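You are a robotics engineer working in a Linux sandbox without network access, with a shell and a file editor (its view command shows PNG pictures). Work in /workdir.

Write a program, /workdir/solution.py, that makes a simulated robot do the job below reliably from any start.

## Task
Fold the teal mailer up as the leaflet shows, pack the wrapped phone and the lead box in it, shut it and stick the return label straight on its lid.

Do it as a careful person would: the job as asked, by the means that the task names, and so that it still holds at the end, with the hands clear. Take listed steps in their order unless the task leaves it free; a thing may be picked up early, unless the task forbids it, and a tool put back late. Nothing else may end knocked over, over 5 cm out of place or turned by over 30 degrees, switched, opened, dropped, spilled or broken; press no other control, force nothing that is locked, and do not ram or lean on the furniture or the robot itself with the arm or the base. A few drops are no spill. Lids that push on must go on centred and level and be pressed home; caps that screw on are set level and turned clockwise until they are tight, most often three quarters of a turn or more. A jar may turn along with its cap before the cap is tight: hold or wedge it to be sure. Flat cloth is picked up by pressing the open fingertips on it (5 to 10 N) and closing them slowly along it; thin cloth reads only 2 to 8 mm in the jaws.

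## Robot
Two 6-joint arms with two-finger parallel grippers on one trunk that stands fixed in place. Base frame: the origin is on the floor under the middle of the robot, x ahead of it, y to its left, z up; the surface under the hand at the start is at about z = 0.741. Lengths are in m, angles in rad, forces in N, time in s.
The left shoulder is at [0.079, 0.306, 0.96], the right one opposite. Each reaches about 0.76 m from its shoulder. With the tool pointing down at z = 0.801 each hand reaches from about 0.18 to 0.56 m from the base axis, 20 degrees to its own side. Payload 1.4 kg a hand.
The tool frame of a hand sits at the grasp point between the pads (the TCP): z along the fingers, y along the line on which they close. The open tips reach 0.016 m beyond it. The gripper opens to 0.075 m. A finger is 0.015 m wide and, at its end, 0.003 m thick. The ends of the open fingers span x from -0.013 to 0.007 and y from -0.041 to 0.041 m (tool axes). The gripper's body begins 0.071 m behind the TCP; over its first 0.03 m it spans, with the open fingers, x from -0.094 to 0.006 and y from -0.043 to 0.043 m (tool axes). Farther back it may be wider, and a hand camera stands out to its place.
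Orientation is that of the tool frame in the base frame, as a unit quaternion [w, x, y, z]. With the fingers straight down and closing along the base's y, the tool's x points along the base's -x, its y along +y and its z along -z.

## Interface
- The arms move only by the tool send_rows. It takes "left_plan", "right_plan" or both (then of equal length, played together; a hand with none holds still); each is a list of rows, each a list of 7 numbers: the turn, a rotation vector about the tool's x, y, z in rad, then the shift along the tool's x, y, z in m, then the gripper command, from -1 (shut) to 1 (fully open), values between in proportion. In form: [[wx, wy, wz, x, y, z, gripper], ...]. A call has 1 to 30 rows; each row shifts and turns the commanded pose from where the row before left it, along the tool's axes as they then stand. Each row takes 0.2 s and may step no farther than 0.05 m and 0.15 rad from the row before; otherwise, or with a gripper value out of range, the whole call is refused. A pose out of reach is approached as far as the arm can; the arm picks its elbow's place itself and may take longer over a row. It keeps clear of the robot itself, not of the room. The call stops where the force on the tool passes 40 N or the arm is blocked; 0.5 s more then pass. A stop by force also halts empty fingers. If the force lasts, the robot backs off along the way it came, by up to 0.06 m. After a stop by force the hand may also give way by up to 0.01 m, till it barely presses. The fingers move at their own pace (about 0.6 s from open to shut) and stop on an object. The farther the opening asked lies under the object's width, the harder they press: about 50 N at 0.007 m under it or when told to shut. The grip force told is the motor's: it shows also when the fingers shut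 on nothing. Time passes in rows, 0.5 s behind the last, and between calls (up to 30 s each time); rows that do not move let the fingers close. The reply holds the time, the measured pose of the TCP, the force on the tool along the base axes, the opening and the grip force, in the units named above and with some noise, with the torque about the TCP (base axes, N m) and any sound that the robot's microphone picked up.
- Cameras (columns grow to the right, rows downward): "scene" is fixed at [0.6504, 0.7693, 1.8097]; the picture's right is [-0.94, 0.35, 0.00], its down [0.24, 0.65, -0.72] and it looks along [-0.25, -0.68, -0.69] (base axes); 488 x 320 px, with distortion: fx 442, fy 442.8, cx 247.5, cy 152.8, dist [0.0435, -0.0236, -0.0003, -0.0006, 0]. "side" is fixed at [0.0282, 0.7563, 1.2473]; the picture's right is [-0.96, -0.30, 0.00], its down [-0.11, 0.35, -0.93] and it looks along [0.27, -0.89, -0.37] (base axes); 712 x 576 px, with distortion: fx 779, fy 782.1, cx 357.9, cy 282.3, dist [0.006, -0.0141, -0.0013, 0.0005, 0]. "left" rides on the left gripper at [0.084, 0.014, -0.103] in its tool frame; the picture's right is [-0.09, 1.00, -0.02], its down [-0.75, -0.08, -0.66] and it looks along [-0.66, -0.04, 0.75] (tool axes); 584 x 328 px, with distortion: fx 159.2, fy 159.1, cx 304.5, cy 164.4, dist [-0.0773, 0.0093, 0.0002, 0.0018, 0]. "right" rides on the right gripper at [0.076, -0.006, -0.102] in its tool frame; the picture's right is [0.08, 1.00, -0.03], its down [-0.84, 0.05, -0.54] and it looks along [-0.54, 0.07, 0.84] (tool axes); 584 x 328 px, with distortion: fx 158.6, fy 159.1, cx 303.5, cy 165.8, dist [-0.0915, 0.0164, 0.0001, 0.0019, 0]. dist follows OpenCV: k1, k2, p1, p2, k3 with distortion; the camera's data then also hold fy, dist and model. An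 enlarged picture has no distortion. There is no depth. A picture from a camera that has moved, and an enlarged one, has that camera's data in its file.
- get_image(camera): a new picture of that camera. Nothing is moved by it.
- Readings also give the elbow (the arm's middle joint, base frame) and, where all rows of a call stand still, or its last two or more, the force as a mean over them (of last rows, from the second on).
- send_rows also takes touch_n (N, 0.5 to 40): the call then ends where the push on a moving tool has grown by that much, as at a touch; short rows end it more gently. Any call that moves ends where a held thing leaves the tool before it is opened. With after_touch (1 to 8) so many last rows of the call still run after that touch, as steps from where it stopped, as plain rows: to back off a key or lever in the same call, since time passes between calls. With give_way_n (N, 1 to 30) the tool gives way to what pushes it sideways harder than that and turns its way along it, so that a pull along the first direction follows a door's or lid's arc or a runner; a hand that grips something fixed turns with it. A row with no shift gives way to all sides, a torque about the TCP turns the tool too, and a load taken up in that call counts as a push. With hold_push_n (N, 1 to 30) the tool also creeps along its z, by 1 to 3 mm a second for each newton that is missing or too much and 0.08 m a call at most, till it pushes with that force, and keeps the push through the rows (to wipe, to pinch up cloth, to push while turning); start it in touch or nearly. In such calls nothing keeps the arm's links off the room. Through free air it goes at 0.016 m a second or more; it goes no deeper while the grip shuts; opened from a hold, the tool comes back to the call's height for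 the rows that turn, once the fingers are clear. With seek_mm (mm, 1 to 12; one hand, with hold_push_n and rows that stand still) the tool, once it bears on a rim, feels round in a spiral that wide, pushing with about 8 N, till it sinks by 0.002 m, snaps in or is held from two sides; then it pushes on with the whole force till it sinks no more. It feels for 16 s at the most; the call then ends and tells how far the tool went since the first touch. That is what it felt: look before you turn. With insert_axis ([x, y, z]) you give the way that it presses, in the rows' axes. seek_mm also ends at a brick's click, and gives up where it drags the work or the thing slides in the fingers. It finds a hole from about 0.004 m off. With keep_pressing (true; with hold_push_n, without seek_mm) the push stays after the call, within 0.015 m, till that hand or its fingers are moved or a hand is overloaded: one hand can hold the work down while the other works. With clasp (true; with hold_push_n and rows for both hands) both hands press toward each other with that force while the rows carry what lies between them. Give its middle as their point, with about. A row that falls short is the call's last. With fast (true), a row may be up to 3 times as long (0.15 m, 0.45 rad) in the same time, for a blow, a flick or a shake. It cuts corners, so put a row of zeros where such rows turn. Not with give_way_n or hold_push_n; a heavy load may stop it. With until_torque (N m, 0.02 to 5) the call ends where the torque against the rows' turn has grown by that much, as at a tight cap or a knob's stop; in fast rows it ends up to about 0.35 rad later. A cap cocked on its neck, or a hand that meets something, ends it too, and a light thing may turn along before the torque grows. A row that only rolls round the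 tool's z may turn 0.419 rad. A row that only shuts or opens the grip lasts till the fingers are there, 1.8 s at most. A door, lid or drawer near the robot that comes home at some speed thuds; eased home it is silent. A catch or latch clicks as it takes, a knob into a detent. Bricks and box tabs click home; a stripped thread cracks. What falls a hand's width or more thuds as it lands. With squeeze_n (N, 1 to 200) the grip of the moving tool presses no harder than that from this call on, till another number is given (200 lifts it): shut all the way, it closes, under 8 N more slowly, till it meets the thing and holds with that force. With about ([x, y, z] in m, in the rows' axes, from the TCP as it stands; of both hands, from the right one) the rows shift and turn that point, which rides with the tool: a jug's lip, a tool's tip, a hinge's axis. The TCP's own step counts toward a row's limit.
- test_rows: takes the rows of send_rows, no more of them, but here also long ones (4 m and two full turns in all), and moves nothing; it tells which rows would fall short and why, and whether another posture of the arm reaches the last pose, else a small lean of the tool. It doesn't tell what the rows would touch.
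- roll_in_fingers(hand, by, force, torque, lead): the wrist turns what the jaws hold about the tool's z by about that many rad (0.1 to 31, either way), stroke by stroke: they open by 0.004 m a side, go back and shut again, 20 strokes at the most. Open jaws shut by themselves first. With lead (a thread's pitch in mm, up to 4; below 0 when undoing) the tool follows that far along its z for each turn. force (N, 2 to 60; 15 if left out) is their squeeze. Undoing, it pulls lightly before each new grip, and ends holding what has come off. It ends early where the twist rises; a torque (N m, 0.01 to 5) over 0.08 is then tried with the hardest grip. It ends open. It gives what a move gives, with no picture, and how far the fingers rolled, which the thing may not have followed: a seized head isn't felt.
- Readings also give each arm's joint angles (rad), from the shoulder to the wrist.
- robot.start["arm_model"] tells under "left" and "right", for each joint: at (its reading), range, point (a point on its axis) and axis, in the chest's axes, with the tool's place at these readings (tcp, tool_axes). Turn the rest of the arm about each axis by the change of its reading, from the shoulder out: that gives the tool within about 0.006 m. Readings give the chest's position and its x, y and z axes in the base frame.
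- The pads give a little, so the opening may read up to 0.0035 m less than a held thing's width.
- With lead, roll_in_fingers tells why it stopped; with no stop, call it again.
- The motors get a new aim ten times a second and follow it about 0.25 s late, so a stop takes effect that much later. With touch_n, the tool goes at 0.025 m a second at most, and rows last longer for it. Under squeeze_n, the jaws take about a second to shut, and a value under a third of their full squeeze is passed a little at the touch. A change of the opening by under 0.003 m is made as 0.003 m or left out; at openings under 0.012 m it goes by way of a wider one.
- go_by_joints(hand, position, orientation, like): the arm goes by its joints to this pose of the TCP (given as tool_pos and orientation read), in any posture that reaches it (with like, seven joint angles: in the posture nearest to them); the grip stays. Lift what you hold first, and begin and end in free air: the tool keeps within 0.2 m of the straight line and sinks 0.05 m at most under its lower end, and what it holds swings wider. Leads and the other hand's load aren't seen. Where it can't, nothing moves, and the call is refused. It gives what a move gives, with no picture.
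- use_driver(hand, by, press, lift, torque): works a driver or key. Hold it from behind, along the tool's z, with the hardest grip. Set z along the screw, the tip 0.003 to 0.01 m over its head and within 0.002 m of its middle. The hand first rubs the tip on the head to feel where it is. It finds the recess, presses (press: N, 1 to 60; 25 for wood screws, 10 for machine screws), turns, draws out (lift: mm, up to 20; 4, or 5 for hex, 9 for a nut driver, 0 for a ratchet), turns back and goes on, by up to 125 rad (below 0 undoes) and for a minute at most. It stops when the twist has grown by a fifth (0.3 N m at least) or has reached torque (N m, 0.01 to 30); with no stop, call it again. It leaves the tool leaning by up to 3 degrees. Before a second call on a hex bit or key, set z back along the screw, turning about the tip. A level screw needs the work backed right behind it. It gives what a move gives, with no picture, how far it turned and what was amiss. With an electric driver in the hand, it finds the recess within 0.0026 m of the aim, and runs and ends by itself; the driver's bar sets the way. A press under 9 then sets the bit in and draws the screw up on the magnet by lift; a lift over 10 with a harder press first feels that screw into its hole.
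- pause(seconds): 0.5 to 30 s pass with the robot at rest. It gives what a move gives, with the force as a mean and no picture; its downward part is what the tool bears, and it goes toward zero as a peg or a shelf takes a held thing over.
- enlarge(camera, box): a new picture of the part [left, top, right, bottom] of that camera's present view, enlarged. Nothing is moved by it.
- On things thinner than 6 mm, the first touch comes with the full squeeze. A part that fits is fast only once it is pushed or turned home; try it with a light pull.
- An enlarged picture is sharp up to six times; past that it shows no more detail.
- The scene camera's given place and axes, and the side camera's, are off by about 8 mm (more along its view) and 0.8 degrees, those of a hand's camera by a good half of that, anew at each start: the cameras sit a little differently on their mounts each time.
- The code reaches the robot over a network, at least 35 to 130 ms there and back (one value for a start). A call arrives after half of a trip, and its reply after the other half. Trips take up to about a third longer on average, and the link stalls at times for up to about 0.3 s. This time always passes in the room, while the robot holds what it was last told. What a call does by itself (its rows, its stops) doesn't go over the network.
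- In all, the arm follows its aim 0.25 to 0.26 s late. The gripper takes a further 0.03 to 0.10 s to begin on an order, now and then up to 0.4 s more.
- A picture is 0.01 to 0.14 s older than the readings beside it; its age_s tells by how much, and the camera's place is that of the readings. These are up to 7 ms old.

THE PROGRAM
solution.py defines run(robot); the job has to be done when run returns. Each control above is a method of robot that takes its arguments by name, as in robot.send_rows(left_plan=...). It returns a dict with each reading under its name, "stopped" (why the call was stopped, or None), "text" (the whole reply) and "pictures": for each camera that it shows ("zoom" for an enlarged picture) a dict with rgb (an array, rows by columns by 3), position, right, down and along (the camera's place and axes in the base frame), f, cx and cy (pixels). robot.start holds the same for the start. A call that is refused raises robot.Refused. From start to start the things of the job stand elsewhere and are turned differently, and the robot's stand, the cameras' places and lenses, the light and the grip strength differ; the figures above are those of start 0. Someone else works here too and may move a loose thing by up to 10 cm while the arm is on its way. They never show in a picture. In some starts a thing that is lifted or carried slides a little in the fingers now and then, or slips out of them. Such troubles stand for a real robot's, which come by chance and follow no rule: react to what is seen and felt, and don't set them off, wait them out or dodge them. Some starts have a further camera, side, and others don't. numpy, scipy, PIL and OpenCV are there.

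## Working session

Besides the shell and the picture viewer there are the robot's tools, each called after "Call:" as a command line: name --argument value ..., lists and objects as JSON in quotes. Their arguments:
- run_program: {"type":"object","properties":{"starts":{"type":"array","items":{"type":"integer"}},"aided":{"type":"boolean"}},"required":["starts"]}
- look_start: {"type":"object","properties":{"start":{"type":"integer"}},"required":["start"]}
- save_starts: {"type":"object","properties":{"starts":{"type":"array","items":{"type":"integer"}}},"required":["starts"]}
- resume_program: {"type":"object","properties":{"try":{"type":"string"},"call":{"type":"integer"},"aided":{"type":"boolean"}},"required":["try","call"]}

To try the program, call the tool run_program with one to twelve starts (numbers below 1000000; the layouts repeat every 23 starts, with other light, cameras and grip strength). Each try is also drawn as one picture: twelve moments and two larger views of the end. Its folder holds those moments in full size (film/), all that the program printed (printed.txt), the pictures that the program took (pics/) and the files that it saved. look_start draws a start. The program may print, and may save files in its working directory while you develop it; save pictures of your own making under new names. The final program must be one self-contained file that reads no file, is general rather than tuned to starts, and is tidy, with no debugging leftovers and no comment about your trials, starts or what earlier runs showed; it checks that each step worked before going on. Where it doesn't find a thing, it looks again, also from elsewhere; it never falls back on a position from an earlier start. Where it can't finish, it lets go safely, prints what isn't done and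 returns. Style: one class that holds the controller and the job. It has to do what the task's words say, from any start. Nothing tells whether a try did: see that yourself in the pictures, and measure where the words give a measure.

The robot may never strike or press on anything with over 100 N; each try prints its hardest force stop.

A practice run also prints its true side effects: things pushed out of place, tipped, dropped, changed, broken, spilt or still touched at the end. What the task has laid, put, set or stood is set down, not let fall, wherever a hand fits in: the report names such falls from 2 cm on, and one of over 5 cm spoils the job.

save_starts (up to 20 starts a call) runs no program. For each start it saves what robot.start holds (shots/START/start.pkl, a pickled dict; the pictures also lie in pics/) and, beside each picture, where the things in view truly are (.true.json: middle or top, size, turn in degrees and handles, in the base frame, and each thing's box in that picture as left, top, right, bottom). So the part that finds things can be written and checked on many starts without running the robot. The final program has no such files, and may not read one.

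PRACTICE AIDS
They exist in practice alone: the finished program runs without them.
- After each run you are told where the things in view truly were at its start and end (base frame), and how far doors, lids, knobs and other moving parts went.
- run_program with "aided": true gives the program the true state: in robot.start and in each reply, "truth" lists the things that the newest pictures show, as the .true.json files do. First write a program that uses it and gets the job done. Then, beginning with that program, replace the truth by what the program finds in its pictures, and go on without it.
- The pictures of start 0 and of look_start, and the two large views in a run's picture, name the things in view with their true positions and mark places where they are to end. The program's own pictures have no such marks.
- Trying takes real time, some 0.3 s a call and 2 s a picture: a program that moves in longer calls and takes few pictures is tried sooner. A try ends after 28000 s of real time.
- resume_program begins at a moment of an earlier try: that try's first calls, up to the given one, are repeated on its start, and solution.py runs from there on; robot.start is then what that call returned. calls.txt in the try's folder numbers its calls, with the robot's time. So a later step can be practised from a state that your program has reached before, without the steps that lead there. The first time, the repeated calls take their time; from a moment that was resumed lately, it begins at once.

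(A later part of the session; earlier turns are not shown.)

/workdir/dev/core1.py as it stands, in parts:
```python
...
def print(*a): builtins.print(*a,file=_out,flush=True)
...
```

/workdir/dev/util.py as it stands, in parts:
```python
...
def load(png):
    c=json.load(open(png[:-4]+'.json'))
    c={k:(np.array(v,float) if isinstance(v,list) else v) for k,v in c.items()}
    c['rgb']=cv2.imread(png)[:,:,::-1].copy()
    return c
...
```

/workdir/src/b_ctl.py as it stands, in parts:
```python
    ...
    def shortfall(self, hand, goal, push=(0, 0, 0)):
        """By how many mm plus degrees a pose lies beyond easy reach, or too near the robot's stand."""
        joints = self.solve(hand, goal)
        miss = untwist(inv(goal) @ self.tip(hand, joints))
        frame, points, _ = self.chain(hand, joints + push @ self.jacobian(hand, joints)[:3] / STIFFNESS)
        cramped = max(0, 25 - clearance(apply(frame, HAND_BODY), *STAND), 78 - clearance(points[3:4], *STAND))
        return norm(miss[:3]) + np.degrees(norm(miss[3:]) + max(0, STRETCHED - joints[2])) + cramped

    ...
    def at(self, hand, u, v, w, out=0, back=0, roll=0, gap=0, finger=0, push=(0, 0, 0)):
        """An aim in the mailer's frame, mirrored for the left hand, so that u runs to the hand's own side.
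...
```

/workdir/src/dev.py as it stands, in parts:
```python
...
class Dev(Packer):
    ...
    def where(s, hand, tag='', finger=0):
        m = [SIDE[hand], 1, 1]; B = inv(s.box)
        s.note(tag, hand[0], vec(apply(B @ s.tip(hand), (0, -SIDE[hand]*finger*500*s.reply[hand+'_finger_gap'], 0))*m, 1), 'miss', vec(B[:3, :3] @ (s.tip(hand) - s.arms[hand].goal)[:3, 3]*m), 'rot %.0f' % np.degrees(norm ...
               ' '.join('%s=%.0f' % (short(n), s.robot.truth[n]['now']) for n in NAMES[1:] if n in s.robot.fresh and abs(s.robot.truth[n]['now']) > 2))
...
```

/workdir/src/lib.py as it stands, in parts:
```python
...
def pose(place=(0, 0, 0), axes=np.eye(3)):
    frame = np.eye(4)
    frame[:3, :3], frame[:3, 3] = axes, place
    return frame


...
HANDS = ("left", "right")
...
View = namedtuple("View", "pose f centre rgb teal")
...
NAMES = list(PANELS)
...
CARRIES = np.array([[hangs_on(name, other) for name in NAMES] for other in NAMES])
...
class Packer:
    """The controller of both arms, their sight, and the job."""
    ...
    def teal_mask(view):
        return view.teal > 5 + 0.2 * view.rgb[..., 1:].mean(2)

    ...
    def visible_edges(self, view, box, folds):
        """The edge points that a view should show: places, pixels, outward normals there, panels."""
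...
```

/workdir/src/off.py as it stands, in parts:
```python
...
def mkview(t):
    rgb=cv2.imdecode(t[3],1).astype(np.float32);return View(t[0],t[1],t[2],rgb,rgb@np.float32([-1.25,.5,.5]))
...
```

```bash
cd /workdir/src; cat d_things.py; cat off.py; cat build.py; cat ../dev/L; cat ../dev/T; ls /workdir /workdir/dev; ls /workdir/runs | tail -20
```

```text
    # ------------------------------------------------------------ loose things

    def spot(self, view, thing, around, half):
        """Poses of whatever looks like a thing's top, in a square around a point at that height."""
        steps = np.arange(-half, half + 1.0)
        grid = np.dstack([*np.meshgrid(steps, steps), np.zeros((len(steps),) * 2)]) + around
        rgb = cv2.GaussianBlur(self.sample(view.rgb, self.project(view, grid), 0), (0, 0), 0.7)
        mask = cv2.morphologyEx(thing.mark(rgb), cv2.MORPH_OPEN, np.ones((3, 3), np.uint8))
        found = []
        for contour in cv2.findContours(mask, cv2.RETR_LIST, cv2.CHAIN_APPROX_SIMPLE)[0]:
            middle, size, angle = cv2.minAreaRect(contour)
            misfit = (abs(np.sort(size)[::-1] - thing.mark_size) / np.sqrt(thing.mark_size)).max()
            if misfit < 1.7 and -cv2.contourArea(contour, True) > 0.55 * np.prod(size):
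                place = around + np.r_[np.subtract(middle, half), 0]
                found.append((misfit, pose(place, rz(angle + 90 * (size[1] > size[0])))))
        return [top for _, top in sorted(found, key=lambda pair: pair[0])]

    def survey(self, hand, things):
        """Look from one place after another till each thing has shown twice at the same spot."""
        sightings = {thing: [] for thing in things}
        for looker, (x, y, height, out, back, roll) in product((hand, OTHER[hand]), LOOKOUTS):
            sign, table = SIDE[looker], self.box[2, 3] - CARD
            axes = rz(-90) @ ry(sign * out) @ rx(back) @ rz(sign * roll) @ DOWN
            self.fly(looker, Aim(pose((x, -sign * y, table + height), axes), OPEN), height)
            view = self.view(looker)
            for thing, before in list(sightings.items()):
                found = self.spot(view, thing, np.array([500, -sign * 230, table + thing.size[2]]), 340)
                again = [top for top in found if any(norm((top - old)[:2, 3]) < 14 for old in before)]
                before += found
                if again:
                    self.places[thing] = again[0]
                    del sightings[thing]
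            if not sightings:
                return
        raise Unfinished("the " + " and the ".join(thing.name for thing in sightings) + " could not be found")

    def check_place(self, hand, thing):
        """Look closely at where a thing was; its shift since then, or None if it is gone."""
        old = self.places[thing]
        view = self.view(hand, apply(old, lattice((-100, -80, 0), (100, 80, 0), 100)))
        found = self.spot(view, thing, old[:3, 3], 150)
        if not found:
            return None
        turn = wrap(heading(found[0]) - heading(old), 180)
        self.places[thing] = pose(found[0][:3, 3], rz(heading(old) + turn))
        return norm((found[0] - old)[:2, 3]) + abs(turn)

    def plan_grasp(self, thing, goal):
        """The best way to carry a thing: its cost, the hand's pose against the thing, and the thing's last pose."""
        top, options = self.places[thing], []
        other = LEAD_BOX if thing is PHONE else PHONE
        for flip, pitch, tilt in product((0, 180), (0, -15, 15, -30, 30), (0, -10, 10)):
            grasp = pose((0, 0, 5 + abs(tilt) / 3 - thing.size[2]), rz(flip) @ rx(180 + tilt) @ ry(pitch))
            cost = self.shortfall("left", top @ grasp) + abs(pitch) / 30 + abs(tilt) / 5
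            if cost < 12:
                for end in (goal, goal @ pose(axes=rz(180))):
                    options.append((cost + self.shortfall("left", end @ grasp), grasp, end))
        shifted = [(cost + abs(shift) / 20, pose((shift, 0, 0)) @ grasp, end)
                   for cost, grasp, end in options for shift in (0, -15, 15, -28, 28)]
        cramped = [max(0, 8 - clearance(self.bulk(Aim(top @ grasp, thing.size[1] + 17)), self.places[other], other.size))
                   for _, grasp, _ in shifted]
        return min([(cost + tight / 2, *rest) for (cost, *rest), tight in zip(shifted, cramped)],
                   key=lambda option: option[0], default=(np.inf, None, None))

    def pull_nearer(self, thing):
        """Draw a thing that lies too far away toward the shoulder, with the fingertips on its top."""
        top = self.places[thing]
        away = (top[:3, 3] - self.arms["left"].points[0]) * (1, 1, 0)
        bearing = np.degrees(np.arctan2(away[1], away[0]))
        spots = [pose(top[:3, 3], rz(bearing - 90) @ rx(lean) @ rz(-90) @ DOWN) for lean in range(20, 60, 5)]
        spot = min(spots, key=lambda frame: round(self.shortfall("left", raised(frame, 30))))
        shift = pose(-away / norm(away) * np.clip(norm(away) - 470, 50, 130))
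        self.fly("left", Aim(raised(spot, 25), 0), 70)
        self.move("left", spot, Aim(spot, 0, (0, 0, -7)), Aim(shift @ spot, 0, (0, 0, -7)), shift @ spot,
                  raised(shift @ spot, 60), speed=50)
        self.survey("left", [thing])

    def holds(self, hand, thing):
        return abs(self.opening(hand) - thing.size[1]) < 11

    def carry(self, thing, goal, height):
        """Take a thing to a pose with the left hand, its underside passing at a height; False if that failed."""
        hand, wide = "left", thing.size[1] + 17
        for _ in range(3):
            _, grasp, end = self.plan_grasp(thing, goal)
            if grasp is None:
                self.pull_nearer(thing)
                return False
            self.fly(hand, Aim(self.places[thing] @ grasp @ pose((0, 0, -70)), OPEN), height + 50)
            shift = self.check_place(hand, thing)
            if shift is None:
                self.survey(hand, [thing])
            elif shift < 20:
                break
        top = self.places[thing]
        self.move(hand, Aim(raised(top @ grasp, 30), wide))
        self.settle(hand, 2)
        self.move(hand, top @ grasp, speed=50)
        self.squeeze(hand, thing.squeeze, thing.size[1] - 18)
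        self.wait(0.5)
        self.note('grasp', thing.name, untwist(grasp), self.opening(hand))
        level = self.box[2, 3] + height + thing.size[2]
        path = [raised(frame @ grasp, level - frame[2, 3]) for frame in (top, end)]
        held = self.holds(hand, thing) and self.move(hand, *path, speed=120) and self.holds(hand, thing)
        if held:
            self.settle(hand, 2)
            held = self.move(hand, end @ grasp, speed=60) and self.holds(hand, thing)
        self.release(hand, min(OPEN, self.opening(hand) + 10 if held else wide))
        self.move(hand, self.arms[hand].goal @ pose((0, 0, -75)))
        self.grip(hand, OPEN)
        self.places[thing] = end
        if not held or self.check_place(hand, thing) is None:
            self.survey(hand, [thing])
            return False
        return True

    def clear_away(self):
        """Set the phone and the lead box down to the left of where the mailer will be folded."""
        self.survey("left", [PHONE, LEAD_BOX])
        front, left = np.clip(self.box[0, 3] - 70, 310, 420), self.work[1, 3] + 280
        spots = lattice((front, left + 75, self.box[2, 3] - CARD), (front + 100, left + 175, self.box[2, 3] - CARD), 20)
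        for _ in range(7):
            plans = []
            for thing, other in ((PHONE, LEAD_BOX), (LEAD_BOX, PHONE)):
                top = self.places[thing]
                if footprint(top, thing.size)[:, 1].min() < left - 10 or top[0, 3] > 560:
                    goals = [pose(spot + (0, 0, thing.size[2]), rz(90)) for spot in spots]
                    taken = np.vstack([footprint(self.places[other], other.size), self.outline()])
                    goal = min(goals, key=lambda goal: 20 * max(0, 35 - clearance(taken, goal, thing.size))
                               + goal[1, 3] + abs(goal[0, 3] - front - 100 * (thing is PHONE)) / 2)
                    plans.append((self.plan_grasp(thing, goal)[0] + top[0, 3] / 200, thing, goal))
            if not plans:
                return
            self.carry(*min(plans, key=lambda plan: plan[0])[1:], 35)
            self.things()
        raise Unfinished("the phone and the lead box could not be moved off the blank")
import pickle,glob,sys,numpy as np,cv2
sys.path.insert(0,'/workdir/src')
from lib import *
np.set_printoptions(suppress=True, linewidth=220, precision=1)
def job(run,name):
    f=sorted(glob.glob(f'/workdir/runs/{run}*/ck_{name}.pkl'))[0]
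    j=Packer.__new__(Packer);j.__dict__.update(pickle.load(open(f,'rb'))['d']);j.note=print;return j
def mkview(t):
    rgb=cv2.imdecode(t[3],1).astype(np.float32);return View(t[0],t[1],t[2],rgb,rgb@np.float32([-1.25,.5,.5]))
G=np.array(list(product(np.arange(-208,210,6.),np.arange(-112,280,6.),[0])));G=np.vstack([G[panel_at(G)<255],EDGES.place-0.6*EDGES.outward]);GP=panel_at(G);G,GP=G[GP<255],GP[GP<255]
def skin(j,folds=None):
    f=(j.box@panel_frames(folds or j.folds))[GP];return np.einsum('nij,nj->ni',f[:,:3,:3],G)+f[:,:3,3]
def sbox(p,lo,hi):
    b=abs(p-np.add(lo,hi)/2)-np.subtract(hi,lo)/2;return norm(np.maximum(b,0),axis=1)+np.minimum(b.max(1),0)
def sdf(T,gap,pts):
    p=apply(inv(T),pts);d=-p[:,2];Z=[0,14,28,47,61,70,86]
    e=np.interp(d,Z,[-6,-18,-30,-47,-70,-98,-98]);t=np.minimum(np.interp(d,Z,[2.3,4.5,6.7,14,20,24,24]),max(43-gap/2,12));y=abs(p[:,1])-gap/2
    b=np.c_[np.maximum(p[:,0]-6,(e-p[:,0])*.72),np.maximum(-y if gap>1 else -9,(y-t)*.97),np.maximum(-d,d-86)]
    cyl=np.c_[norm(p[:,:2]-(-44,0),axis=1)-32,abs(d-160)-55]
    S=lambda b:norm(np.maximum(b,0),axis=1)+np.minimum(b.max(1),0)
    return dict(fin=S(b),body=np.minimum(sbox(p,(-98,-43,-108),(6,43,-86)),S(cyl)),cam=np.minimum(sbox(p,(70,-25,-150),(103,25,-112)),sbox(p,(-20,-6,-140),(75,6,-125))))
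def short(n): return ''.join(w[0] for w in n.split()) if 'wing' not in n else n[0]+'W'
def cmd(j,h,a,s=1):
    q=j.solve(h,a.pose);return j.chain(h,q+s*np.array(a.push)@j.jacobian(h,q)[:3]/STIFFNESS)
def apart(j,h,a,b,modes=((0,0),(1,1))):
    R=[]
    for s,t in modes:
        A,B=cmd(j,h,a,s),cmd(j,OTHER[h],b,t)
        seg=lambda P:np.vstack([np.linspace(a,b,12) for a,b in zip(P[2:],P[3:])])
        R.append((min(d.min() for d in sdf(B[0],b.gap,j.bulk(Aim(A[0],a.gap))).values()),norm(seg(A[1])[:,None]-seg(B[1]),axis=2).min()))
    return np.min(R,axis=0)
def rate(j,hand,aim,folds=None,lim=8):
    """short text of what is tight at an aim"""
    out=[];gap=aim.gap or 0
    s=j.shortfall(hand,aim.pose,aim.push)
    if s>.6: out.append('REACH%.0f'%s)
    B=j.bulk(Aim(aim.pose,gap));h=B[2*len(FINGER):,2].min()-j.box[2,3]
    if h<32: out.append('table%.0f'%h)
    for k,d in sdf(aim.pose,gap,skin(j,folds)).items():
        for i,n in enumerate(NAMES):
            m=d[GP==i].min()
            if m<(lim if k!='fin' else lim/2): out.append('%s/%s%.0f'%(k[0],short(n),m))
    o=j.arms[OTHER[hand]];m,k=apart(j,hand,Aim(aim.pose,gap,aim.push),Aim(o.goal,o.gap,o.push))
    if m<25: out.append('OTHER%.0f'%m)
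    if k<100: out.append('ARMS%.0f'%k)
    return ' '.join(out)
class Dry(Packer):
    def read_joints(s,h): return s.arms[h].joints
    def send(s,p): return True
    def wait(s,t): pass
    def squeeze(s,h,f,gap=0):
        s.arms[h].gap=gap;return 1.8
    def shot(s,*a,**k): pass
    def where(s,*a,**k): pass
    snap=report=things=peek=where
    def ang(s,n): return 0
    def opening(s,h): return s.arms[h].gap
    def look(s,*names,**k):
        for n in names: s.folds[n]=88
    def settle(s,*a): pass
    def against(s,hand,name,angle,*a,**k):
        r=Packer.against(s,hand,name,angle,*a,**k);i0=NAMES.index(name);p=apply(inv(s.box@panel_frames({**s.folds,name:angle})[i0]),s.bulk(r)[:2*len(FINGER)]);p=p[panel_at(p)==i0];s.touch[r.pose.tobytes()]=abs(p[p[:,2].argmax(),:2]).round();s.memo[r.pose.tobytes()]={name:angle};return r
    def track(s,hand,aim,count):
        m=s.memo.get(aim.pose.tobytes(),{})
        r=rate(s,hand,Aim(aim.pose,s.arms[hand].gap if aim.gap is None else aim.gap),{**s.folds,**m},s.lim)
        if r and r!=s.last: print(' ',hand[0],(apply(inv(s.box),aim.pose[:3,3])*(SIDE[hand],1,1)).round().astype(int),*[round(x) for x in m.values()],r,s.touch.get(aim.pose.tobytes(),''))
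        s.last=r
        try: return Packer.track(s,hand,aim,count)
        except Unfinished: s.arms[hand].goal=aim.pose;s.arms[hand].joints=s.solve(hand,aim.pose);print('  UNREACHABLE');return []
def dry(run,name,X=400,Y=0,yaw=-90,**folds):
    j=job(run,name);j.__class__=Dry;j.memo={};j.touch={};j.lim=8;j.note=lambda *a:0;j.last='';j.box=pose((X,Y,j.box[2,3]),rz(yaw))
    for n in NAMES: j.folds[n]=folds.get(short(n),0)
    for h,a in j.arms.items(): a.goal=j.rest_pose(h);a.joints=j.solve(h,a.goal);a.push=np.zeros(3);a.astray=False
    return j
#!/usr/bin/env python3
# build.py stage1,stage2 [resume: runprefix(es) checkpointname] ; env KEEP=1 saves all views
import sys,glob,os,pickle,zlib,base64
os.chdir('/workdir/src')
src=''.join(open(f).read() for f in sorted(glob.glob('[a-z]_*.py')))
res=''
if len(sys.argv)>2:
    cks=[]
    for p in sys.argv[2].split(','):
        for f in sorted(glob.glob(f'/workdir/runs/{p}*/ck_{sys.argv[3]}.pkl')):
            cks.append(pickle.load(open(f,'rb')));print(f.split('/')[3],'call',cks[-1]['n'])
    res=base64.b64encode(zlib.compress(pickle.dumps(cks))).decode()
open('/workdir/solution.py','w').write(src+open('dev.py').read()+f"STAGES={sys.argv[1].split(',')!r}\nKEEP={os.environ.get('KEEP','')!r}\nRESUME={res!r}\n")
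open('/workdir/src/lib.py','w').write(src)
compile(open('/workdir/solution.py').read(),'solution.py','exec')
#!/usr/bin/env python3
# L [nlines] [cols] [width] [run prefix]: out.txt of the last run(s) and a montage of its s*.png
import sys,glob,os,cv2,numpy as np
a=sys.argv[1:]+[None]*4;n=int(a[0] or 60);cols=int(a[1] or 4);w=int(a[2] or 330)
pre=a[3] or os.path.basename(sorted(glob.glob('/workdir/runs/*'))[-1]).split('_')[0]+'_'
fs=[]
for d in sorted(glob.glob(f'/workdir/runs/{pre}*')):
    print('#',os.path.basename(d))
    if os.path.exists(d+'/out.txt') and n: print(''.join(l[:250].rstrip()+'\n' for l in open(d+'/out.txt').readlines()[-n:]),end='')
    fs+=sorted(glob.glob(d+'/s[0-9]*.png'))
if fs:
    h=int(w*.72);M=np.zeros(((len(fs)+cols-1)//cols*h,min(cols,len(fs))*w,3),np.uint8)
    for k,f in enumerate(fs):
        i=cv2.imread(f);s=min(w/i.shape[1],h/i.shape[0]);i=cv2.resize(i,(int(i.shape[1]*s),int(i.shape[0]*s)),interpolation=cv2.INTER_AREA)
        for c,t in (((0,0,0),3),((0,255,255),1)): cv2.putText(i,f.split('start')[1].split('/')[0]+':'+f[-8:-4].lstrip('0'),(3,14),0,.45,c,t)
        M[k//cols*h:k//cols*h+i.shape[0],k%cols*w:k%cols*w+i.shape[1]]=i
    cv2.imwrite('/workdir/view/a.png',M[:1500])
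#!/bin/bash
# run python from stdin with off.py loaded
cd /workdir/src; (echo "from off import *"; cat) > /workdir/src/tmp0.py; python3 tmp0.py
/workdir:
dev
pics
runs
shots
solution.py
src
start0
view

/workdir/dev:
L
T
c1.py
c2.py
cal_006_start13.pkl
cal_006_start14.pkl
core0.py
core1.py
e1.py
e2.py
e3.py
e4.py
e5.py
e6.py
e7.py
e8.py
f1.py
geo.py
guard.pkl
last.sh
lay.py
mont.py
old_side.py
r1.py
r2.py
r3.py
summ.py
util.py
vis0.py
052_start14
053_start14
054_start14
055_start14
056_start14
057_start14
058_start14
059_start14
060_start14
061_start14
062_start14
063_start14
064_start14
065_start14
066_start14
067_start0
067_start13
067_start21
067_start4
067_start5
```

View /workdir/start0/pics/000_scene.png

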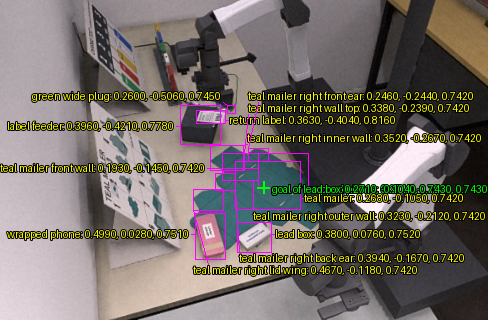

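View /workdir/start0/pics/000_side.png

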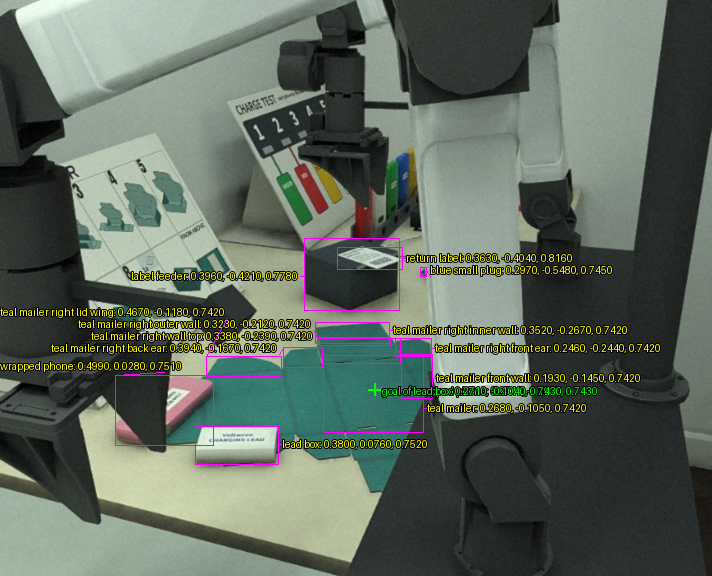

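```bash
cd /workdir; tail -22 runs/067_start21/out.txt | cut -c1-260; ls runs/067_start21 runs/067_start21/film; sed -n '125,165p' runs/067_start21/calls.txt | cut -c1-150 | tail -22; ls runs/*/look*.pkl | wc -l
```

```text
[115 t170 c6] == checkpoint c1 call 115
[124 t189 c6] look 466 0.64 [398.  18.] -90.3 err [-1.  1.] 0.7 tilt 0 
[125 t191 c6] == checkpoint d1 call 125
[132 t207 c6] touch l (126.3,173.6,2.3) miss (-3,-0,2) rot 0 F (6,-5,2) gap 20.5 
[139 t215 c6] 18 8:12 4 15:18 4 20:30 3 22:32 3 30.9
[145 t225 c6] look 606 0.82 [396.  18.] -90.6 err [-2.  1.] 0.4 tilt 0 lW=10
[159 t258 c7] look 628 0.85 [397.  14.] -92.1 err [0. 0.] -0.1 tilt 0 bw=30 lW=22(20)
[161 t259 c7] == checkpoint raise_back_wall call 161
[170 t274 c7] look 446 0.62 [436.  66.] -90.2 err [-1.  0.] 0.8 tilt 0 bw=26 lW=22(20)
[171 t275 c7] == checkpoint d2 call 171
[176 t291 c7] back wall aim 144 felt 107 true 105.9
[178 t292 c7] back wall aim 158 felt 120 true 118.1
[180 t293 c7] back wall aim 172 felt 140 true 139.9
[182 t294 c7] back wall aim 177.2 felt 143 true 143.1
[184 t298 c7] over 144 l (67.1,29.5,26.2) miss (-1,18,20) rot 5 F (3,1,6) gap 0.0 bw=144 l=-36 lbe=-12 lW=20
[190 t311 c7] look 527 0.71 [433.  65.] -91.7 err [-2.  1.] 0.3 tilt 0 bw=74 lW=-11
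[191 t313 c7] == checkpoint crease_back_wall call 191
[210 t352 c8] look 542 0.73 [433.  65.] -91.8 err [-1.  1.] 0.2 tilt 0 bw=72 lW=-7(20)
[215 t366 c8] front wall aim 154 felt 155 true 0.0
[217 t369 c8] over 154 l (68.3,-17.0,22.7) miss (0,2,-1) rot 0 F (1,-2,2) gap 0.0 bw=74 l=-34
[223 t380 c8] look 398 0.50 [434.  64.] -91.7 err [-0. -0.] 0.3 tilt 0 fw=135 bw=70 lfe=-5(0) lW=-8(20) rfe=-5(0)
[225 t381 c8] == checkpoint raise_front_wall call 225
runs/067_start21:
calls.txt
ck_c1.pkl
ck_calibrate.pkl
ck_crease_back_wall.pkl
ck_d1.pkl
ck_d2.pkl
ck_raise_back_wall.pkl
ck_raise_front_wall.pkl
film
film.png
lag.txt
look0124.pkl
look0145.pkl
look0159.pkl
look0170.pkl
look0190.pkl
look0210.pkl
look0223.pkl
out.txt
pics
printed.txt
s0160.png
s0224.png
solution.py

runs/067_start21/film:
00_0s.png
01_21s.png
02_49s.png
03_67s.png
04_89s.png
05_119s.png
06_145s.png
07_186s.png
08_222s.png
09_266s.png
10_336s.png
11_381s.png
144 224.8 s enlarge
145 224.9 s enlarge
146 227.7 s send_rows
147 229.7 s send_rows
148 233.0 s send_rows
149 234.0 s send_rows
150 235.0 s send_rows
151 235.9 s send_rows
152 236.9 s send_rows
153 243.6 s send_rows
154 249.9 s send_rows
155 251.7 s send_rows
156 254.9 s send_rows
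157 257.8 s send_rows
158 257.9 s enlarge
159 258.0 s enlarge
160 258.1 s enlarge
161 259.2 s pause
162 262.4 s send_rows
163 265.6 s send_rows
164 267.2 s send_rows
165 269.8 s send_rows
142
```

```bash
cd /workdir; dev/T <<'E'
for s in list(range(24))+[37,44,60]:
    d=pickle.load(open(f'/workdir/shots/{s}/start.pkl','rb'))
    p=d['pictures'];print(s,*[(k,np.round(p[k]['position'],2).tolist(),p[k]['rgb'].shape[1],round(p[k]['f'])) for k in ('scene','side') if k in p],p['left']['rgb'].shape,round(p['left']['f']))
E
```

```text
0 ('scene', [0.65, 0.77, 1.81], 488, 442) ('side', [0.03, 0.76, 1.25], 712, 779) (328, 584, 3) 159
1 ('scene', [0.72, -0.5, 1.56], 488, 336) ('side', [0.02, 0.74, 1.2], 712, 729) (328, 584, 3) 178
2 ('scene', [0.22, -1.03, 1.56], 488, 429) ('side', [0.17, 0.86, 1.06], 712, 811) (328, 584, 3) 179
3 ('scene', [0.19, 0.87, 1.64], 488, 433) ('side', [-0.09, 1.38, 1.42], 712, 779) (328, 584, 3) 180
4 ('scene', [0.3, -0.64, 1.46], 488, 384) ('side', [-0.11, 0.79, 1.05], 712, 787) (328, 584, 3) 192
5 ('scene', [0.31, 1.11, 1.64], 488, 442) ('side', [-0.15, -0.93, 1.33], 712, 779) (328, 584, 3) 190
6 ('scene', [0.16, 0.5, 1.54], 488, 294) ('side', [0.65, 0.72, 1.06], 712, 740) (328, 584, 3) 195
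7 ('scene', [-0.06, 0.87, 1.65], 488, 446) ('side', [0.07, -0.83, 1.22], 712, 652) (328, 584, 3) 187
8 ('scene', [0.24, 0.73, 1.43], 488, 301) ('side', [0.14, -0.65, 1.2], 712, 760) (328, 584, 3) 189
9 ('scene', [0.02, -0.91, 1.64], 488, 429) ('side', [0.17, 0.79, 1.13], 712, 741) (328, 584, 3) 226
10 ('scene', [0.68, -0.58, 1.5], 488, 313) ('side', [0.12, -0.87, 1.23], 712, 689) (328, 584, 3) 164
11 ('scene', [0.61, 0.43, 1.58], 488, 315) ('side', [-0.12, 1.02, 1.26], 712, 803) (328, 584, 3) 175
12 ('scene', [0.24, 0.52, 1.44], 488, 304) ('side', [0.16, -0.95, 1.14], 712, 779) (328, 584, 3) 193
13 ('scene', [0.71, 0.56, 1.42], 488, 359) ('side', [0.04, 0.62, 1.25], 712, 656) (328, 584, 3) 173
14 ('scene', [0.12, -0.61, 1.45], 488, 433) ('side', [0.02, 1.05, 1.28], 712, 764) (328, 584, 3) 182
15 ('scene', [0.12, 0.63, 1.31], 488, 407) ('side', [0.17, -0.87, 1.11], 712, 787) (328, 584, 3) 172
16 ('scene', [0.48, 0.54, 1.63], 488, 384) ('side', [0.07, -0.85, 1.1], 712, 771) (328, 584, 3) 177
17 ('scene', [0.02, -0.87, 1.72], 488, 429) ('side', [0.06, -0.82, 1.09], 712, 653) (328, 584, 3) 188
18 ('scene', [0.16, -0.72, 1.42], 488, 433) ('side', [-0.02, 0.85, 1.13], 712, 779) (328, 584, 3) 181
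19 ('scene', [0.36, -0.67, 1.54], 488, 414) ('side', [0.17, 0.73, 1.09], 712, 795) (328, 584, 3) 183
20 ('scene', [0.21, -0.66, 1.48], 488, 429) ('side', [0.68, 0.64, 1.21], 712, 663) (328, 584, 3) 172
21 ('scene', [0.22, 0.58, 1.62], 488, 425) ('side', [0.09, -0.74, 1.05], 712, 699) (328, 584, 3) 164
22 ('scene', [0.26, -0.87, 1.33], 488, 442) ('side', [0.22, 0.67, 1.23], 712, 683) (328, 584, 3) 186
23 ('scene', [0.58, 0.75, 1.85], 488, 442) ('side', [0.12, -0.86, 1.15], 712, 651) (328, 584, 3) 196
37 ('scene', [0.24, -0.71, 1.38], 488, 420) ('side', [0.16, 0.77, 1.08], 712, 758) (328, 584, 3) 163
44 ('scene', [0.36, -0.66, 1.39], 488, 372) ('side', [-0.21, -0.9, 1.2], 712, 795) (328, 584, 3) 171
60 ('scene', [-0.0, -0.94, 1.57], 488, 425) ('side', [0.05, 1.03, 1.34], 712, 787) (328, 584, 3) 253
```

```bash
cd /workdir; for s in 5 13 4 0; do echo "# $s"; grep -v "things\|grasp" runs/067_start$s/out.txt | cut -c1-200 | head -24; done; grep -h "touch\|look" runs/043*/out.txt | tail -5 | cut -c1-200
```

```text
# 5
[30 t35 c2] cal left 12 [0.8 1.1 2.2 1.5 3.5 1.2 1.4 1.1 0.5 1.1 1.4 0.7] [487.2  55.9 747.6  -0.    0.   -1.7]
[55 t67 c3] cal right 12 [1.3 1.  1.6 1.7 3.9 1.  1.3 1.  0.8 1.  1.  1.2] [491.2  43.5 750.4  -0.    0.   -1.7]
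[56 t69 c3] == checkpoint calibrate call 56
[56 t69 c3] gauge [-1.8  5.7  2. ]
[56 t69 c3]  [489.  50.] -99.5 err [0. 0.] 0.5 tilt 0 
[92 t127 c5] == checkpoint c1 call 92
[101 t143 c5] look 486 0.68 [442.  28.] -91.5 err [1. 1.] 0.5 tilt 0 
[110 t154 c5] look 486 0.68 [437.  23.] -90.3 err [1. 2.] 0.7 tilt 0 
[111 t155 c5] == checkpoint d1 call 111
[118 t172 c5] touch l (89.5,168.0,4.3) miss (-39,-6,4) rot 5 F (1,-1,1) gap 19.7 
[122 t178 c5] 24 8:14 43 0.0
[128 t187 c5] look 637 0.86 [436.  20.] -90.5 err [ 1. -0.] 0.5 tilt 0 
[136 t203 c5] touch l (128.0,173.2,0.8) miss (-2,-1,-0) rot 0 F (7,-7,1) gap 20.6 
[142 t210 c5] 24 8:13 1 15:22 1 19:37 41 3.8
[148 t220 c5] look 636 0.86 [436.  21.] -90.4 err [ 1. -0.] 0.6 tilt 0 lW=3
[153 t232 c6] touch l (128.2,174.2,1.5) miss (-1,0,1) rot 0 F (8,-5,1) gap 20.6 
[161 t242 c6] 24 8:16 2 14:26 2 17:29 2 19:31 1 21:35 1 35.8
[167 t252 c6] look 604 0.81 [436.  21.] -90.3 err [0. 0.] 0.7 tilt 0 lW=11
[181 t286 c6] look 633 0.87 [429.  11.] -100.0 err [ 1. -0.] -0.0 tilt 0 lW=8
[183 t287 c6] == checkpoint raise_back_wall call 183
[192 t303 c6] look 572 0.80 [476.  63.] -92.8 err [1. 1.] 0.2 tilt 0 lW=8
[193 t305 c6] == checkpoint d2 call 193
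[198 t320 c6] back wall aim 144 felt 149 true -0.0
[200 t324 c6] over 144 l (66.6,22.3,24.2) miss (-1,-1,-7) rot 0 F (1,5,-1) gap 0.0 lW=8
# 13
[30 t33 c2] cal left 12 [1.  1.9 1.4 2.7 1.7 1.1 1.9 7.7 2.8 1.3 1.6 1. ] [359.  -88.9 744.9  -0.   -0.   -1.6]
[55 t64 c3] cal right 12 [1.6 1.  1.9 0.9 2.3 1.4 0.6 2.1 0.9 0.9 0.7 1.8] [362.  -90.5 736.8  -0.    0.   -1.6]
[56 t65 c3] == checkpoint calibrate call 56
[56 t65 c3] gauge [-8.5 -4.7  0.8]
[56 t65 c3]  [361. -90.] -90.8 err [0. 0.] 0.2 tilt 0 
[91 t121 c4] == checkpoint c1 call 91
[100 t138 c4] look 542 0.76 [351.   8.] -91.0 err [1. 1.] -0.0 tilt 0 
[109 t148 c5] look 494 0.68 [352.  16.] -91.1 err [1. 1.] -0.1 tilt 0 
[110 t150 c5] == checkpoint d1 call 110
[118 t167 c5] touch l (126.9,172.2,0.8) miss (-3,-2,1) rot 0 F (7,-5,3) gap 21.4 
[125 t175 c5] 9 8:9 4 16:24 3 19:28 4 22:31 3 29.4
[131 t185 c5] look 616 0.83 [352.  16.] -91.4 err [1. 2.] -0.4 tilt 0 lW=8
[145 t218 c5] look 588 0.79 [351.  14.] -91.6 err [-0.  0.] -0.6 tilt 0 lW=8
[147 t219 c5] == checkpoint raise_back_wall call 147
[156 t235 c5] look 504 0.70 [421.  65.] -90.0 err [1. 1.] -0.0 tilt 0 lW=8
[157 t236 c5] == checkpoint d2 call 157
[162 t252 c6] back wall aim 144 felt 149 true -0.0
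[164 t255 c6] over 144 l (66.7,20.8,25.9) miss (-1,-2,-5) rot 1 F (2,4,-2) gap 0.0 lW=8
[170 t268 c6] look 312 0.56 [420.  63.] -90.8 err [-0. -0.] -0.8 tilt 0 bw=123 lW=9
[171 t270 c6] == checkpoint crease_back_wall call 171
[190 t312 c6] look 329 0.47 [421.  64.] -90.6 err [1. 1.] -0.6 tilt 0 bw=117 lW=4
[195 t326 c6] front wall aim 154 felt 156 true 0.0
[197 t330 c6] over 154 l (69.2,-18.6,21.8) miss (1,-0,-2) rot 0 F (-1,-2,2) gap 0.0 
[203 t340 c7] look 217 0.28 [422.  62.] -90.5 err [ 1. -1.] -0.5 tilt 0 fw=137(0) bw=115 lfe=-4(0) lW=-2
# 4
[30 t33 c2] cal left 12 [1.2 1.  0.9 1.1 4.1 1.3 1.  0.6 0.9 0.7 0.4 1.1] [434.6 -14.8 740.5  -0.    0.   -2.2]
[55 t64 c3] cal right 12 [0.5 1.5 1.2 0.7 2.  1.1 1.8 0.8 1.3 1.4 0.6 0.4] [432.9 -11.7 733.6  -0.    0.   -2.2]
[56 t66 c3] == checkpoint calibrate call 56
[56 t66 c3] gauge [-1.2  3.7  2.1]
[56 t66 c3]  [434. -13.] -127.7 err [0. 0.] 0.3 tilt 0 
[91 t121 c4] == checkpoint c1 call 91
[101 t144 c4] look 48 0.07 [378.  17.] -87.8 err [-23.  -1.] 16.2 tilt 0 
[101 t144 c4] FAILED RuntimeError('lost') [('d1', 1207), ('drag', 942), ('look', 698), ('interpret', 1286)]
[102 t146 c4] == checkpoint fail call 102
# 0
[30 t33 c2] cal left 11 [1.2 0.8 1.2 1.2 0.7 0.8 1.5 0.8 0.9 0.8 1.3] [ 262.2 -108.2  742.5   -0.     0.    -1.1]
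[55 t63 c3] cal right 11 [1.  0.8 0.8 1.3 1.  0.5 0.9 1.1 1.2 0.9 0.9] [ 262.2 -104.6  742.2   -0.     0.    -1.1]
[56 t65 c3] == checkpoint calibrate call 56
[56 t65 c3] gauge [-5.8 -1.4  0.3]
[56 t65 c3]  [ 262. -106.] -62.3 err [0. 0.] -0.3 tilt 0 
[80 t103 c5] FAILED Unfinished('the lead box could not be found') [('c1', 1204), ('clear_away', 896), ('survey', 812)]
[81 t104 c5] == checkpoint fail call 81
[195 t311 c6] look 540 0.74 [422.  18.] -91.6 err [-0.  1.] 0.4 tilt 0 bw=84 lfe=11(11) lW=11(15)
[210 t337 c6] look 183 0.36 [435.   4.] -92.1 err [-3. -0.] -0.1 tilt 0 fw=50(50) bw=80(80) lfe=22(25) lW=15
[216 t351 c6] look 203 0.42 [451. -12.] -104.8 err [-1. -3.] 1.2 tilt 0 fw=50(54) bw=79(79) lfe=8(25) lW=15(15)
[230 t379 c7] look 301 0.53 [451.   2.] -106.9 err [ 0. -1.] 0.1 tilt 0 fw=51 bw=40 lfe=1(24) lbe=63(58) lW=54(61)
[236 t392 c8] look 295 0.61 [451.   3.] -107.7 err [-1.  1.] -0.7 tilt 0 fw=43 bw=30 lfe=1(24) lbe=97(99) lW=53(61)
```

```bash
cd /workdir; dev/T <<'E'
fs=['067_start21/look0190','067_start13/look0170','067_start4/look0101',sorted(glob.glob('/workdir/runs/063*/look*'))[-1][14:-4],'067_start5/look0181']
rows=[]
for f in fs:
    d=pickle.load(open('/workdir/runs/'+f+'.pkl','rb'));r=[]
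    for t in d['views']:
        v=mkview(t);im=v.rgb.astype(np.uint8)[...,::-1];m=Packer.teal_mask(v)
        mm=np.where(m,255,np.where(v.rgb.max(2)<60,128,0)).astype(np.uint8)
        r+=[cv2.resize(im,(365,205),interpolation=cv2.INTER_AREA),cv2.resize(np.dstack([mm]*3),(365,205),interpolation=cv2.INTER_AREA)]
    print(f,v.rgb.shape);rows.append(np.hstack(r))
cv2.imwrite('/workdir/view/a.png',np.vstack(rows))
E
```

```text
067_start21/look0190 (327, 584, 3)
067_start13/look0170 (327, 584, 3)
067_start4/look0101 (327, 584, 3)
063_start14/look0352 (327, 584, 3)
067_start5/look0181 (327, 584, 3)
```

View /workdir/view/a.png

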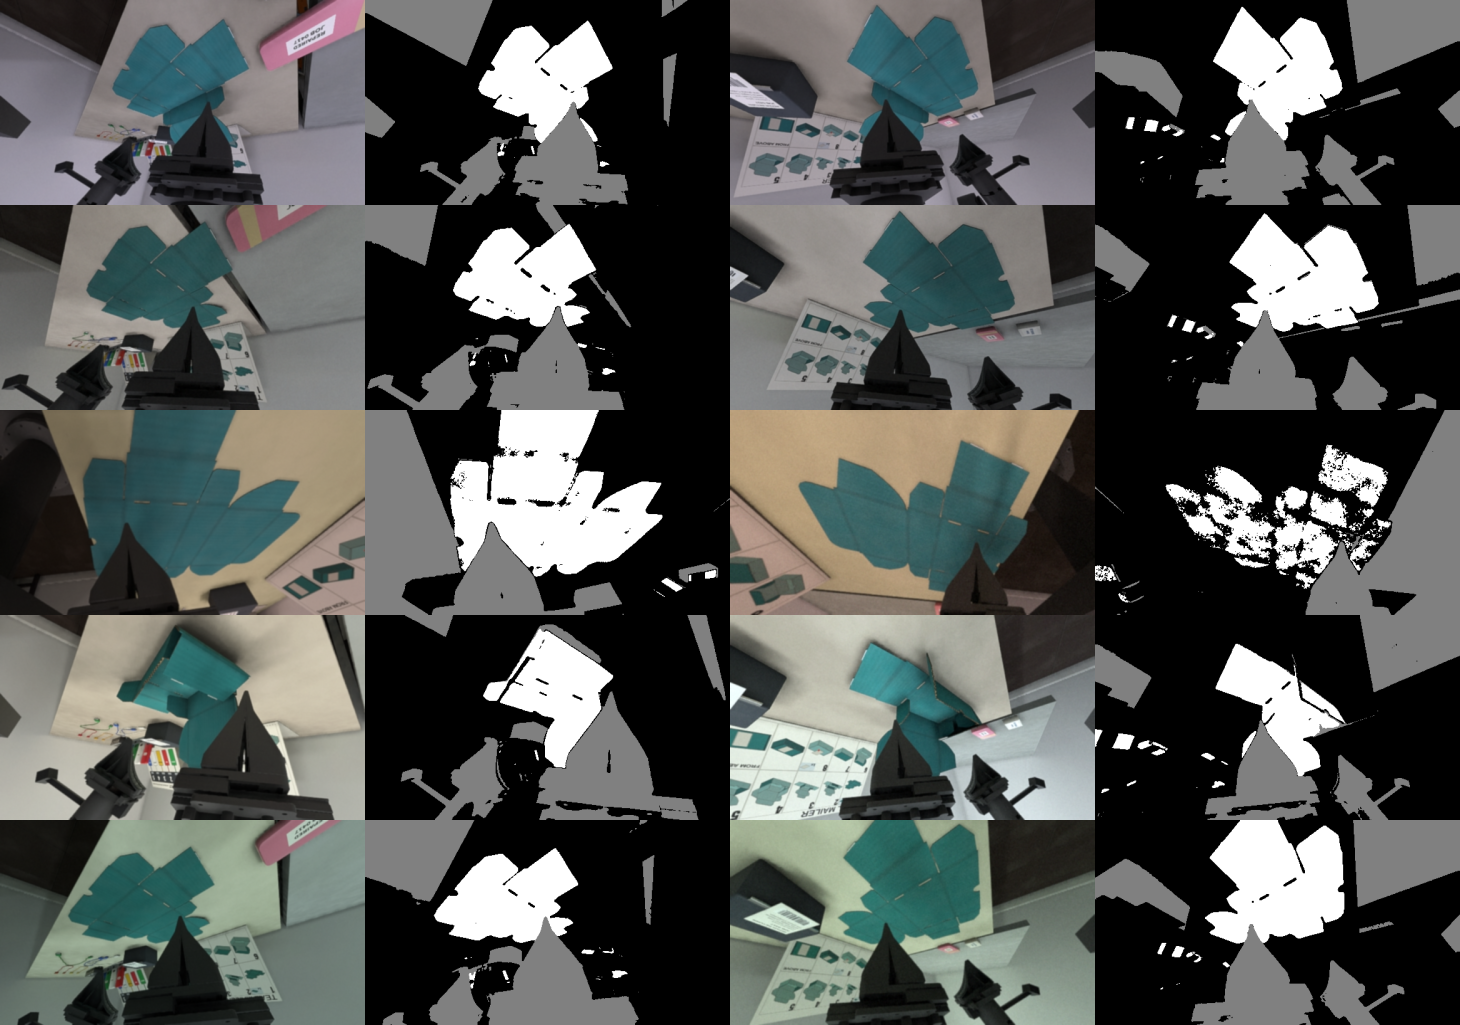

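```bash
cd /workdir; dev/T <<'E'
j=dry('067_start21','d1',425,70)
states={'flat':{}, 'bw':{'back wall':60},'walls':{'back wall':85,'front wall':85}}
def seen(h,aim,f,folds):
    eye=aim.pose@j.arms[h].mount;v=View(eye,f,np.array([292,164.]),None,np.zeros((328,584)))
    fo={**dict.fromkeys(NAMES,0),**folds}
    pl,px,_,pn=j.visible_edges(v,j.box,fo)
    t=np.linspace(0.1,.95,40)[:,None,None];P=(eye[:3,3]*(1-t)+pl*t)
    d=sdf(aim.pose,0,P.reshape(-1,3));hid=(np.minimum(d['fin'],d['body']).reshape(40,-1)<2).any(0)
    lid=CARRIES[NAMES.index('lid'),pn];fr=CARRIES[1,pn]
    return (~hid&~lid&~fr).sum(),(~hid&fr).sum(),(~hid&lid).sum()
for P in [(165,-20,115,15,20,40),(165,-20,115,15,20,10),(165,0,115,25,20,0),(165,0,115,25,25,-10),(150,20,140,25,25,0),(165,0,130,35,20,0),(150,0,150,30,25,0),(150,20,170,30,30,10),(130,20,190,25,30,20),(165,-80,115,15,10,90),(165,-60,130,25,20,80),(140,-60,150,25,25,90)]:
    h='left';a=j.at(h,*P)
    print(P,[tuple(int(x) for x in seen(h,a,f,s)) for f in (180,250) for s in states.values()],end=' ')
    r=[]
    for X,Y in ((285,20),(350,20),(425,70),(480,70)):
        j.box[:2,3]=X,Y;Q=list(P);Q[4]=P[4]-20+np.clip((X-300)/4,0,20)
        r.append(round(max(j.shortfall(h,j.at(h,*Q).pose) for h in HANDS)))
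    j.box[:2,3]=425,70;print(r)
E
```

```text
(165, -20, 115, 15, 20, 40) [(179, 86, 82), (178, 86, 41), (168, 54, 44), (157, 63, 82), (156, 63, 41), (146, 53, 44)] [0, 0, 0, 0]
(165, -20, 115, 15, 20, 10) [(182, 31, 80), (179, 31, 61), (179, 121, 71), (145, 0, 80), (142, 0, 61), (142, 54, 71)] [0, 0, 0, 0]
(165, 0, 115, 25, 20, 0) [(142, 0, 84), (142, 0, 86), (142, 22, 102), (111, 0, 84), (111, 0, 86), (111, 0, 102)] [0, 0, 0, 0]
(165, 0, 115, 25, 25, -10) [(122, 0, 95), (122, 0, 103), (122, 7, 103), (76, 0, 95), (76, 0, 103), (69, 0, 93)] [0, 0, 0, 0]
(150, 20, 140, 25, 25, 0) [(117, 0, 100), (117, 0, 91), (117, 0, 95), (69, 0, 100), (69, 0, 91), (65, 0, 95)] [0, 0, 0, 0]
(165, 0, 130, 35, 20, 0) [(137, 0, 95), (137, 0, 86), (137, 8, 98), (90, 0, 95), (89, 0, 86), (86, 0, 98)] [0, 0, 0, 0]
(150, 0, 150, 30, 25, 0) [(122, 0, 103), (122, 0, 92), (122, 0, 95), (74, 0, 103), (74, 0, 92), (70, 0, 95)] [0, 0, 0, 0]
(150, 20, 170, 30, 30, 10) [(108, 0, 103), (108, 0, 98), (108, 0, 101), (20, 0, 103), (24, 0, 98), (16, 0, 101)] [0, 0, 0, 0]
(130, 20, 190, 25, 30, 20) [(108, 0, 103), (108, 0, 87), (108, 0, 103), (25, 0, 103), (28, 0, 87), (24, 0, 103)] [0, 0, 0, 0]
(165, -80, 115, 15, 10, 90) [(146, 55, 103), (146, 55, 103), (146, 0, 96), (118, 55, 103), (118, 55, 94), (118, 0, 71)] [0, 0, 0, 0]
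(165, -60, 130, 25, 20, 80) [(138, 86, 103), (135, 86, 103), (113, 2, 64), (112, 86, 103), (109, 86, 103), (87, 2, 64)] [0, 0, 0, 0]
(140, -60, 150, 25, 25, 90) [(126, 86, 103), (126, 86, 103), (114, 0, 103), (95, 77, 85), (100, 77, 103), (89, 0, 103)] [0, 0, 0, 0]
```

```bash
cd /workdir; dev/T <<'E'
j=dry('067_start21','d1',425,70)
states={'flat':{}, 'bw':{'back wall':60},'walls':{'back wall':85,'front wall':85}}
def seen(h,aim,f,folds):
    eye=aim.pose@j.arms[h].mount;v=View(eye,f,np.array([292,164.]),None,np.zeros((328,584)))
    fo={**dict.fromkeys(NAMES,0),**folds}
    pl,px,_,pn=j.visible_edges(v,j.box,fo)
    t=np.linspace(0.1,.7,12)[:,None,None];P=(eye[:3,3]*(1-t)+pl*t)
    d=sdf(aim.pose,0,P.reshape(-1,3));hid=(np.minimum(d['fin'],d['body']).reshape(12,-1)<6).any(0)
    lid=CARRIES[NAMES.index('lid'),pn];fr=CARRIES[1,pn]
    return (~hid&~lid&~fr).sum(),(~hid&fr).sum(),(~hid&lid).sum()
R=[]
for P in product((130,165,200),(-90,-60,-30),(115,145),(5,20),(5,15),(0,15,30,70,90)):
    h='left';a=j.at(h,*P)
    S=np.array([seen(h,a,205,s) for s in states.values()])
    R.append((np.sqrt(np.minimum(S/(190,86,103),1)).mean(),P,S))
for s,P,S in sorted(R,key=lambda r:-r[0])[:14]:
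    r=[]
    for X,Y in ((285,20),(350,20),(425,70),(480,70)):
        j.box[:2,3]=X,Y;Q=list(P)
        r.append(round(max(j.shortfall(h,j.at(h,*Q).pose) for h in HANDS)))
    print(round(s,2),P,S.tolist(),r)
E
```

```text
0.94 (200, -90, 145, 5, 15, 0) [[182, 86, 81], [182, 86, 70], [180, 121, 76]] [0, 0, 0, 0]
0.92 (200, -60, 145, 5, 5, 0) [[174, 86, 69], [174, 86, 56], [174, 121, 81]] [0, 0, 0, 0]
0.91 (200, -90, 115, 5, 15, 0) [[171, 86, 72], [174, 86, 55], [170, 121, 67]] [0, 0, 0, 0]
0.91 (200, -90, 115, 20, 15, 0) [[158, 86, 60], [163, 86, 69], [158, 121, 82]] [0, 0, 0, 0]
0.91 (200, -60, 145, 20, 5, 0) [[157, 86, 54], [162, 86, 67], [163, 121, 88]] [0, 0, 0, 0]
0.91 (130, -90, 145, 20, 15, 15) [[182, 86, 67], [182, 86, 52], [179, 121, 59]] [0, 0, 0, 0]
0.91 (200, -60, 115, 5, 5, 0) [[168, 86, 64], [167, 86, 54], [170, 121, 71]] [0, 0, 0, 0]
0.9 (130, -90, 145, 20, 15, 0) [[180, 83, 66], [176, 83, 51], [176, 121, 59]] [0, 0, 0, 0]
0.9 (165, -60, 145, 20, 15, 30) [[182, 81, 71], [182, 81, 50], [178, 121, 54]] [0, 0, 0, 0]
0.9 (200, -90, 145, 5, 5, 0) [[163, 86, 61], [163, 86, 54], [171, 121, 66]] [0, 0, 0, 0]
0.9 (200, -60, 115, 20, 5, 0) [[154, 86, 54], [158, 86, 56], [159, 121, 84]] [0, 0, 0, 0]
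0.9 (165, -90, 145, 20, 15, 30) [[182, 86, 70], [182, 86, 37], [179, 121, 55]] [0, 0, 0, 0]
0.9 (130, -90, 145, 20, 15, 30) [[181, 86, 73], [182, 86, 41], [179, 121, 48]] [0, 0, 0, 0]
0.9 (165, -90, 145, 5, 15, 0) [[168, 86, 59], [170, 86, 59], [170, 121, 54]] [0, 0, 0, 0]
```

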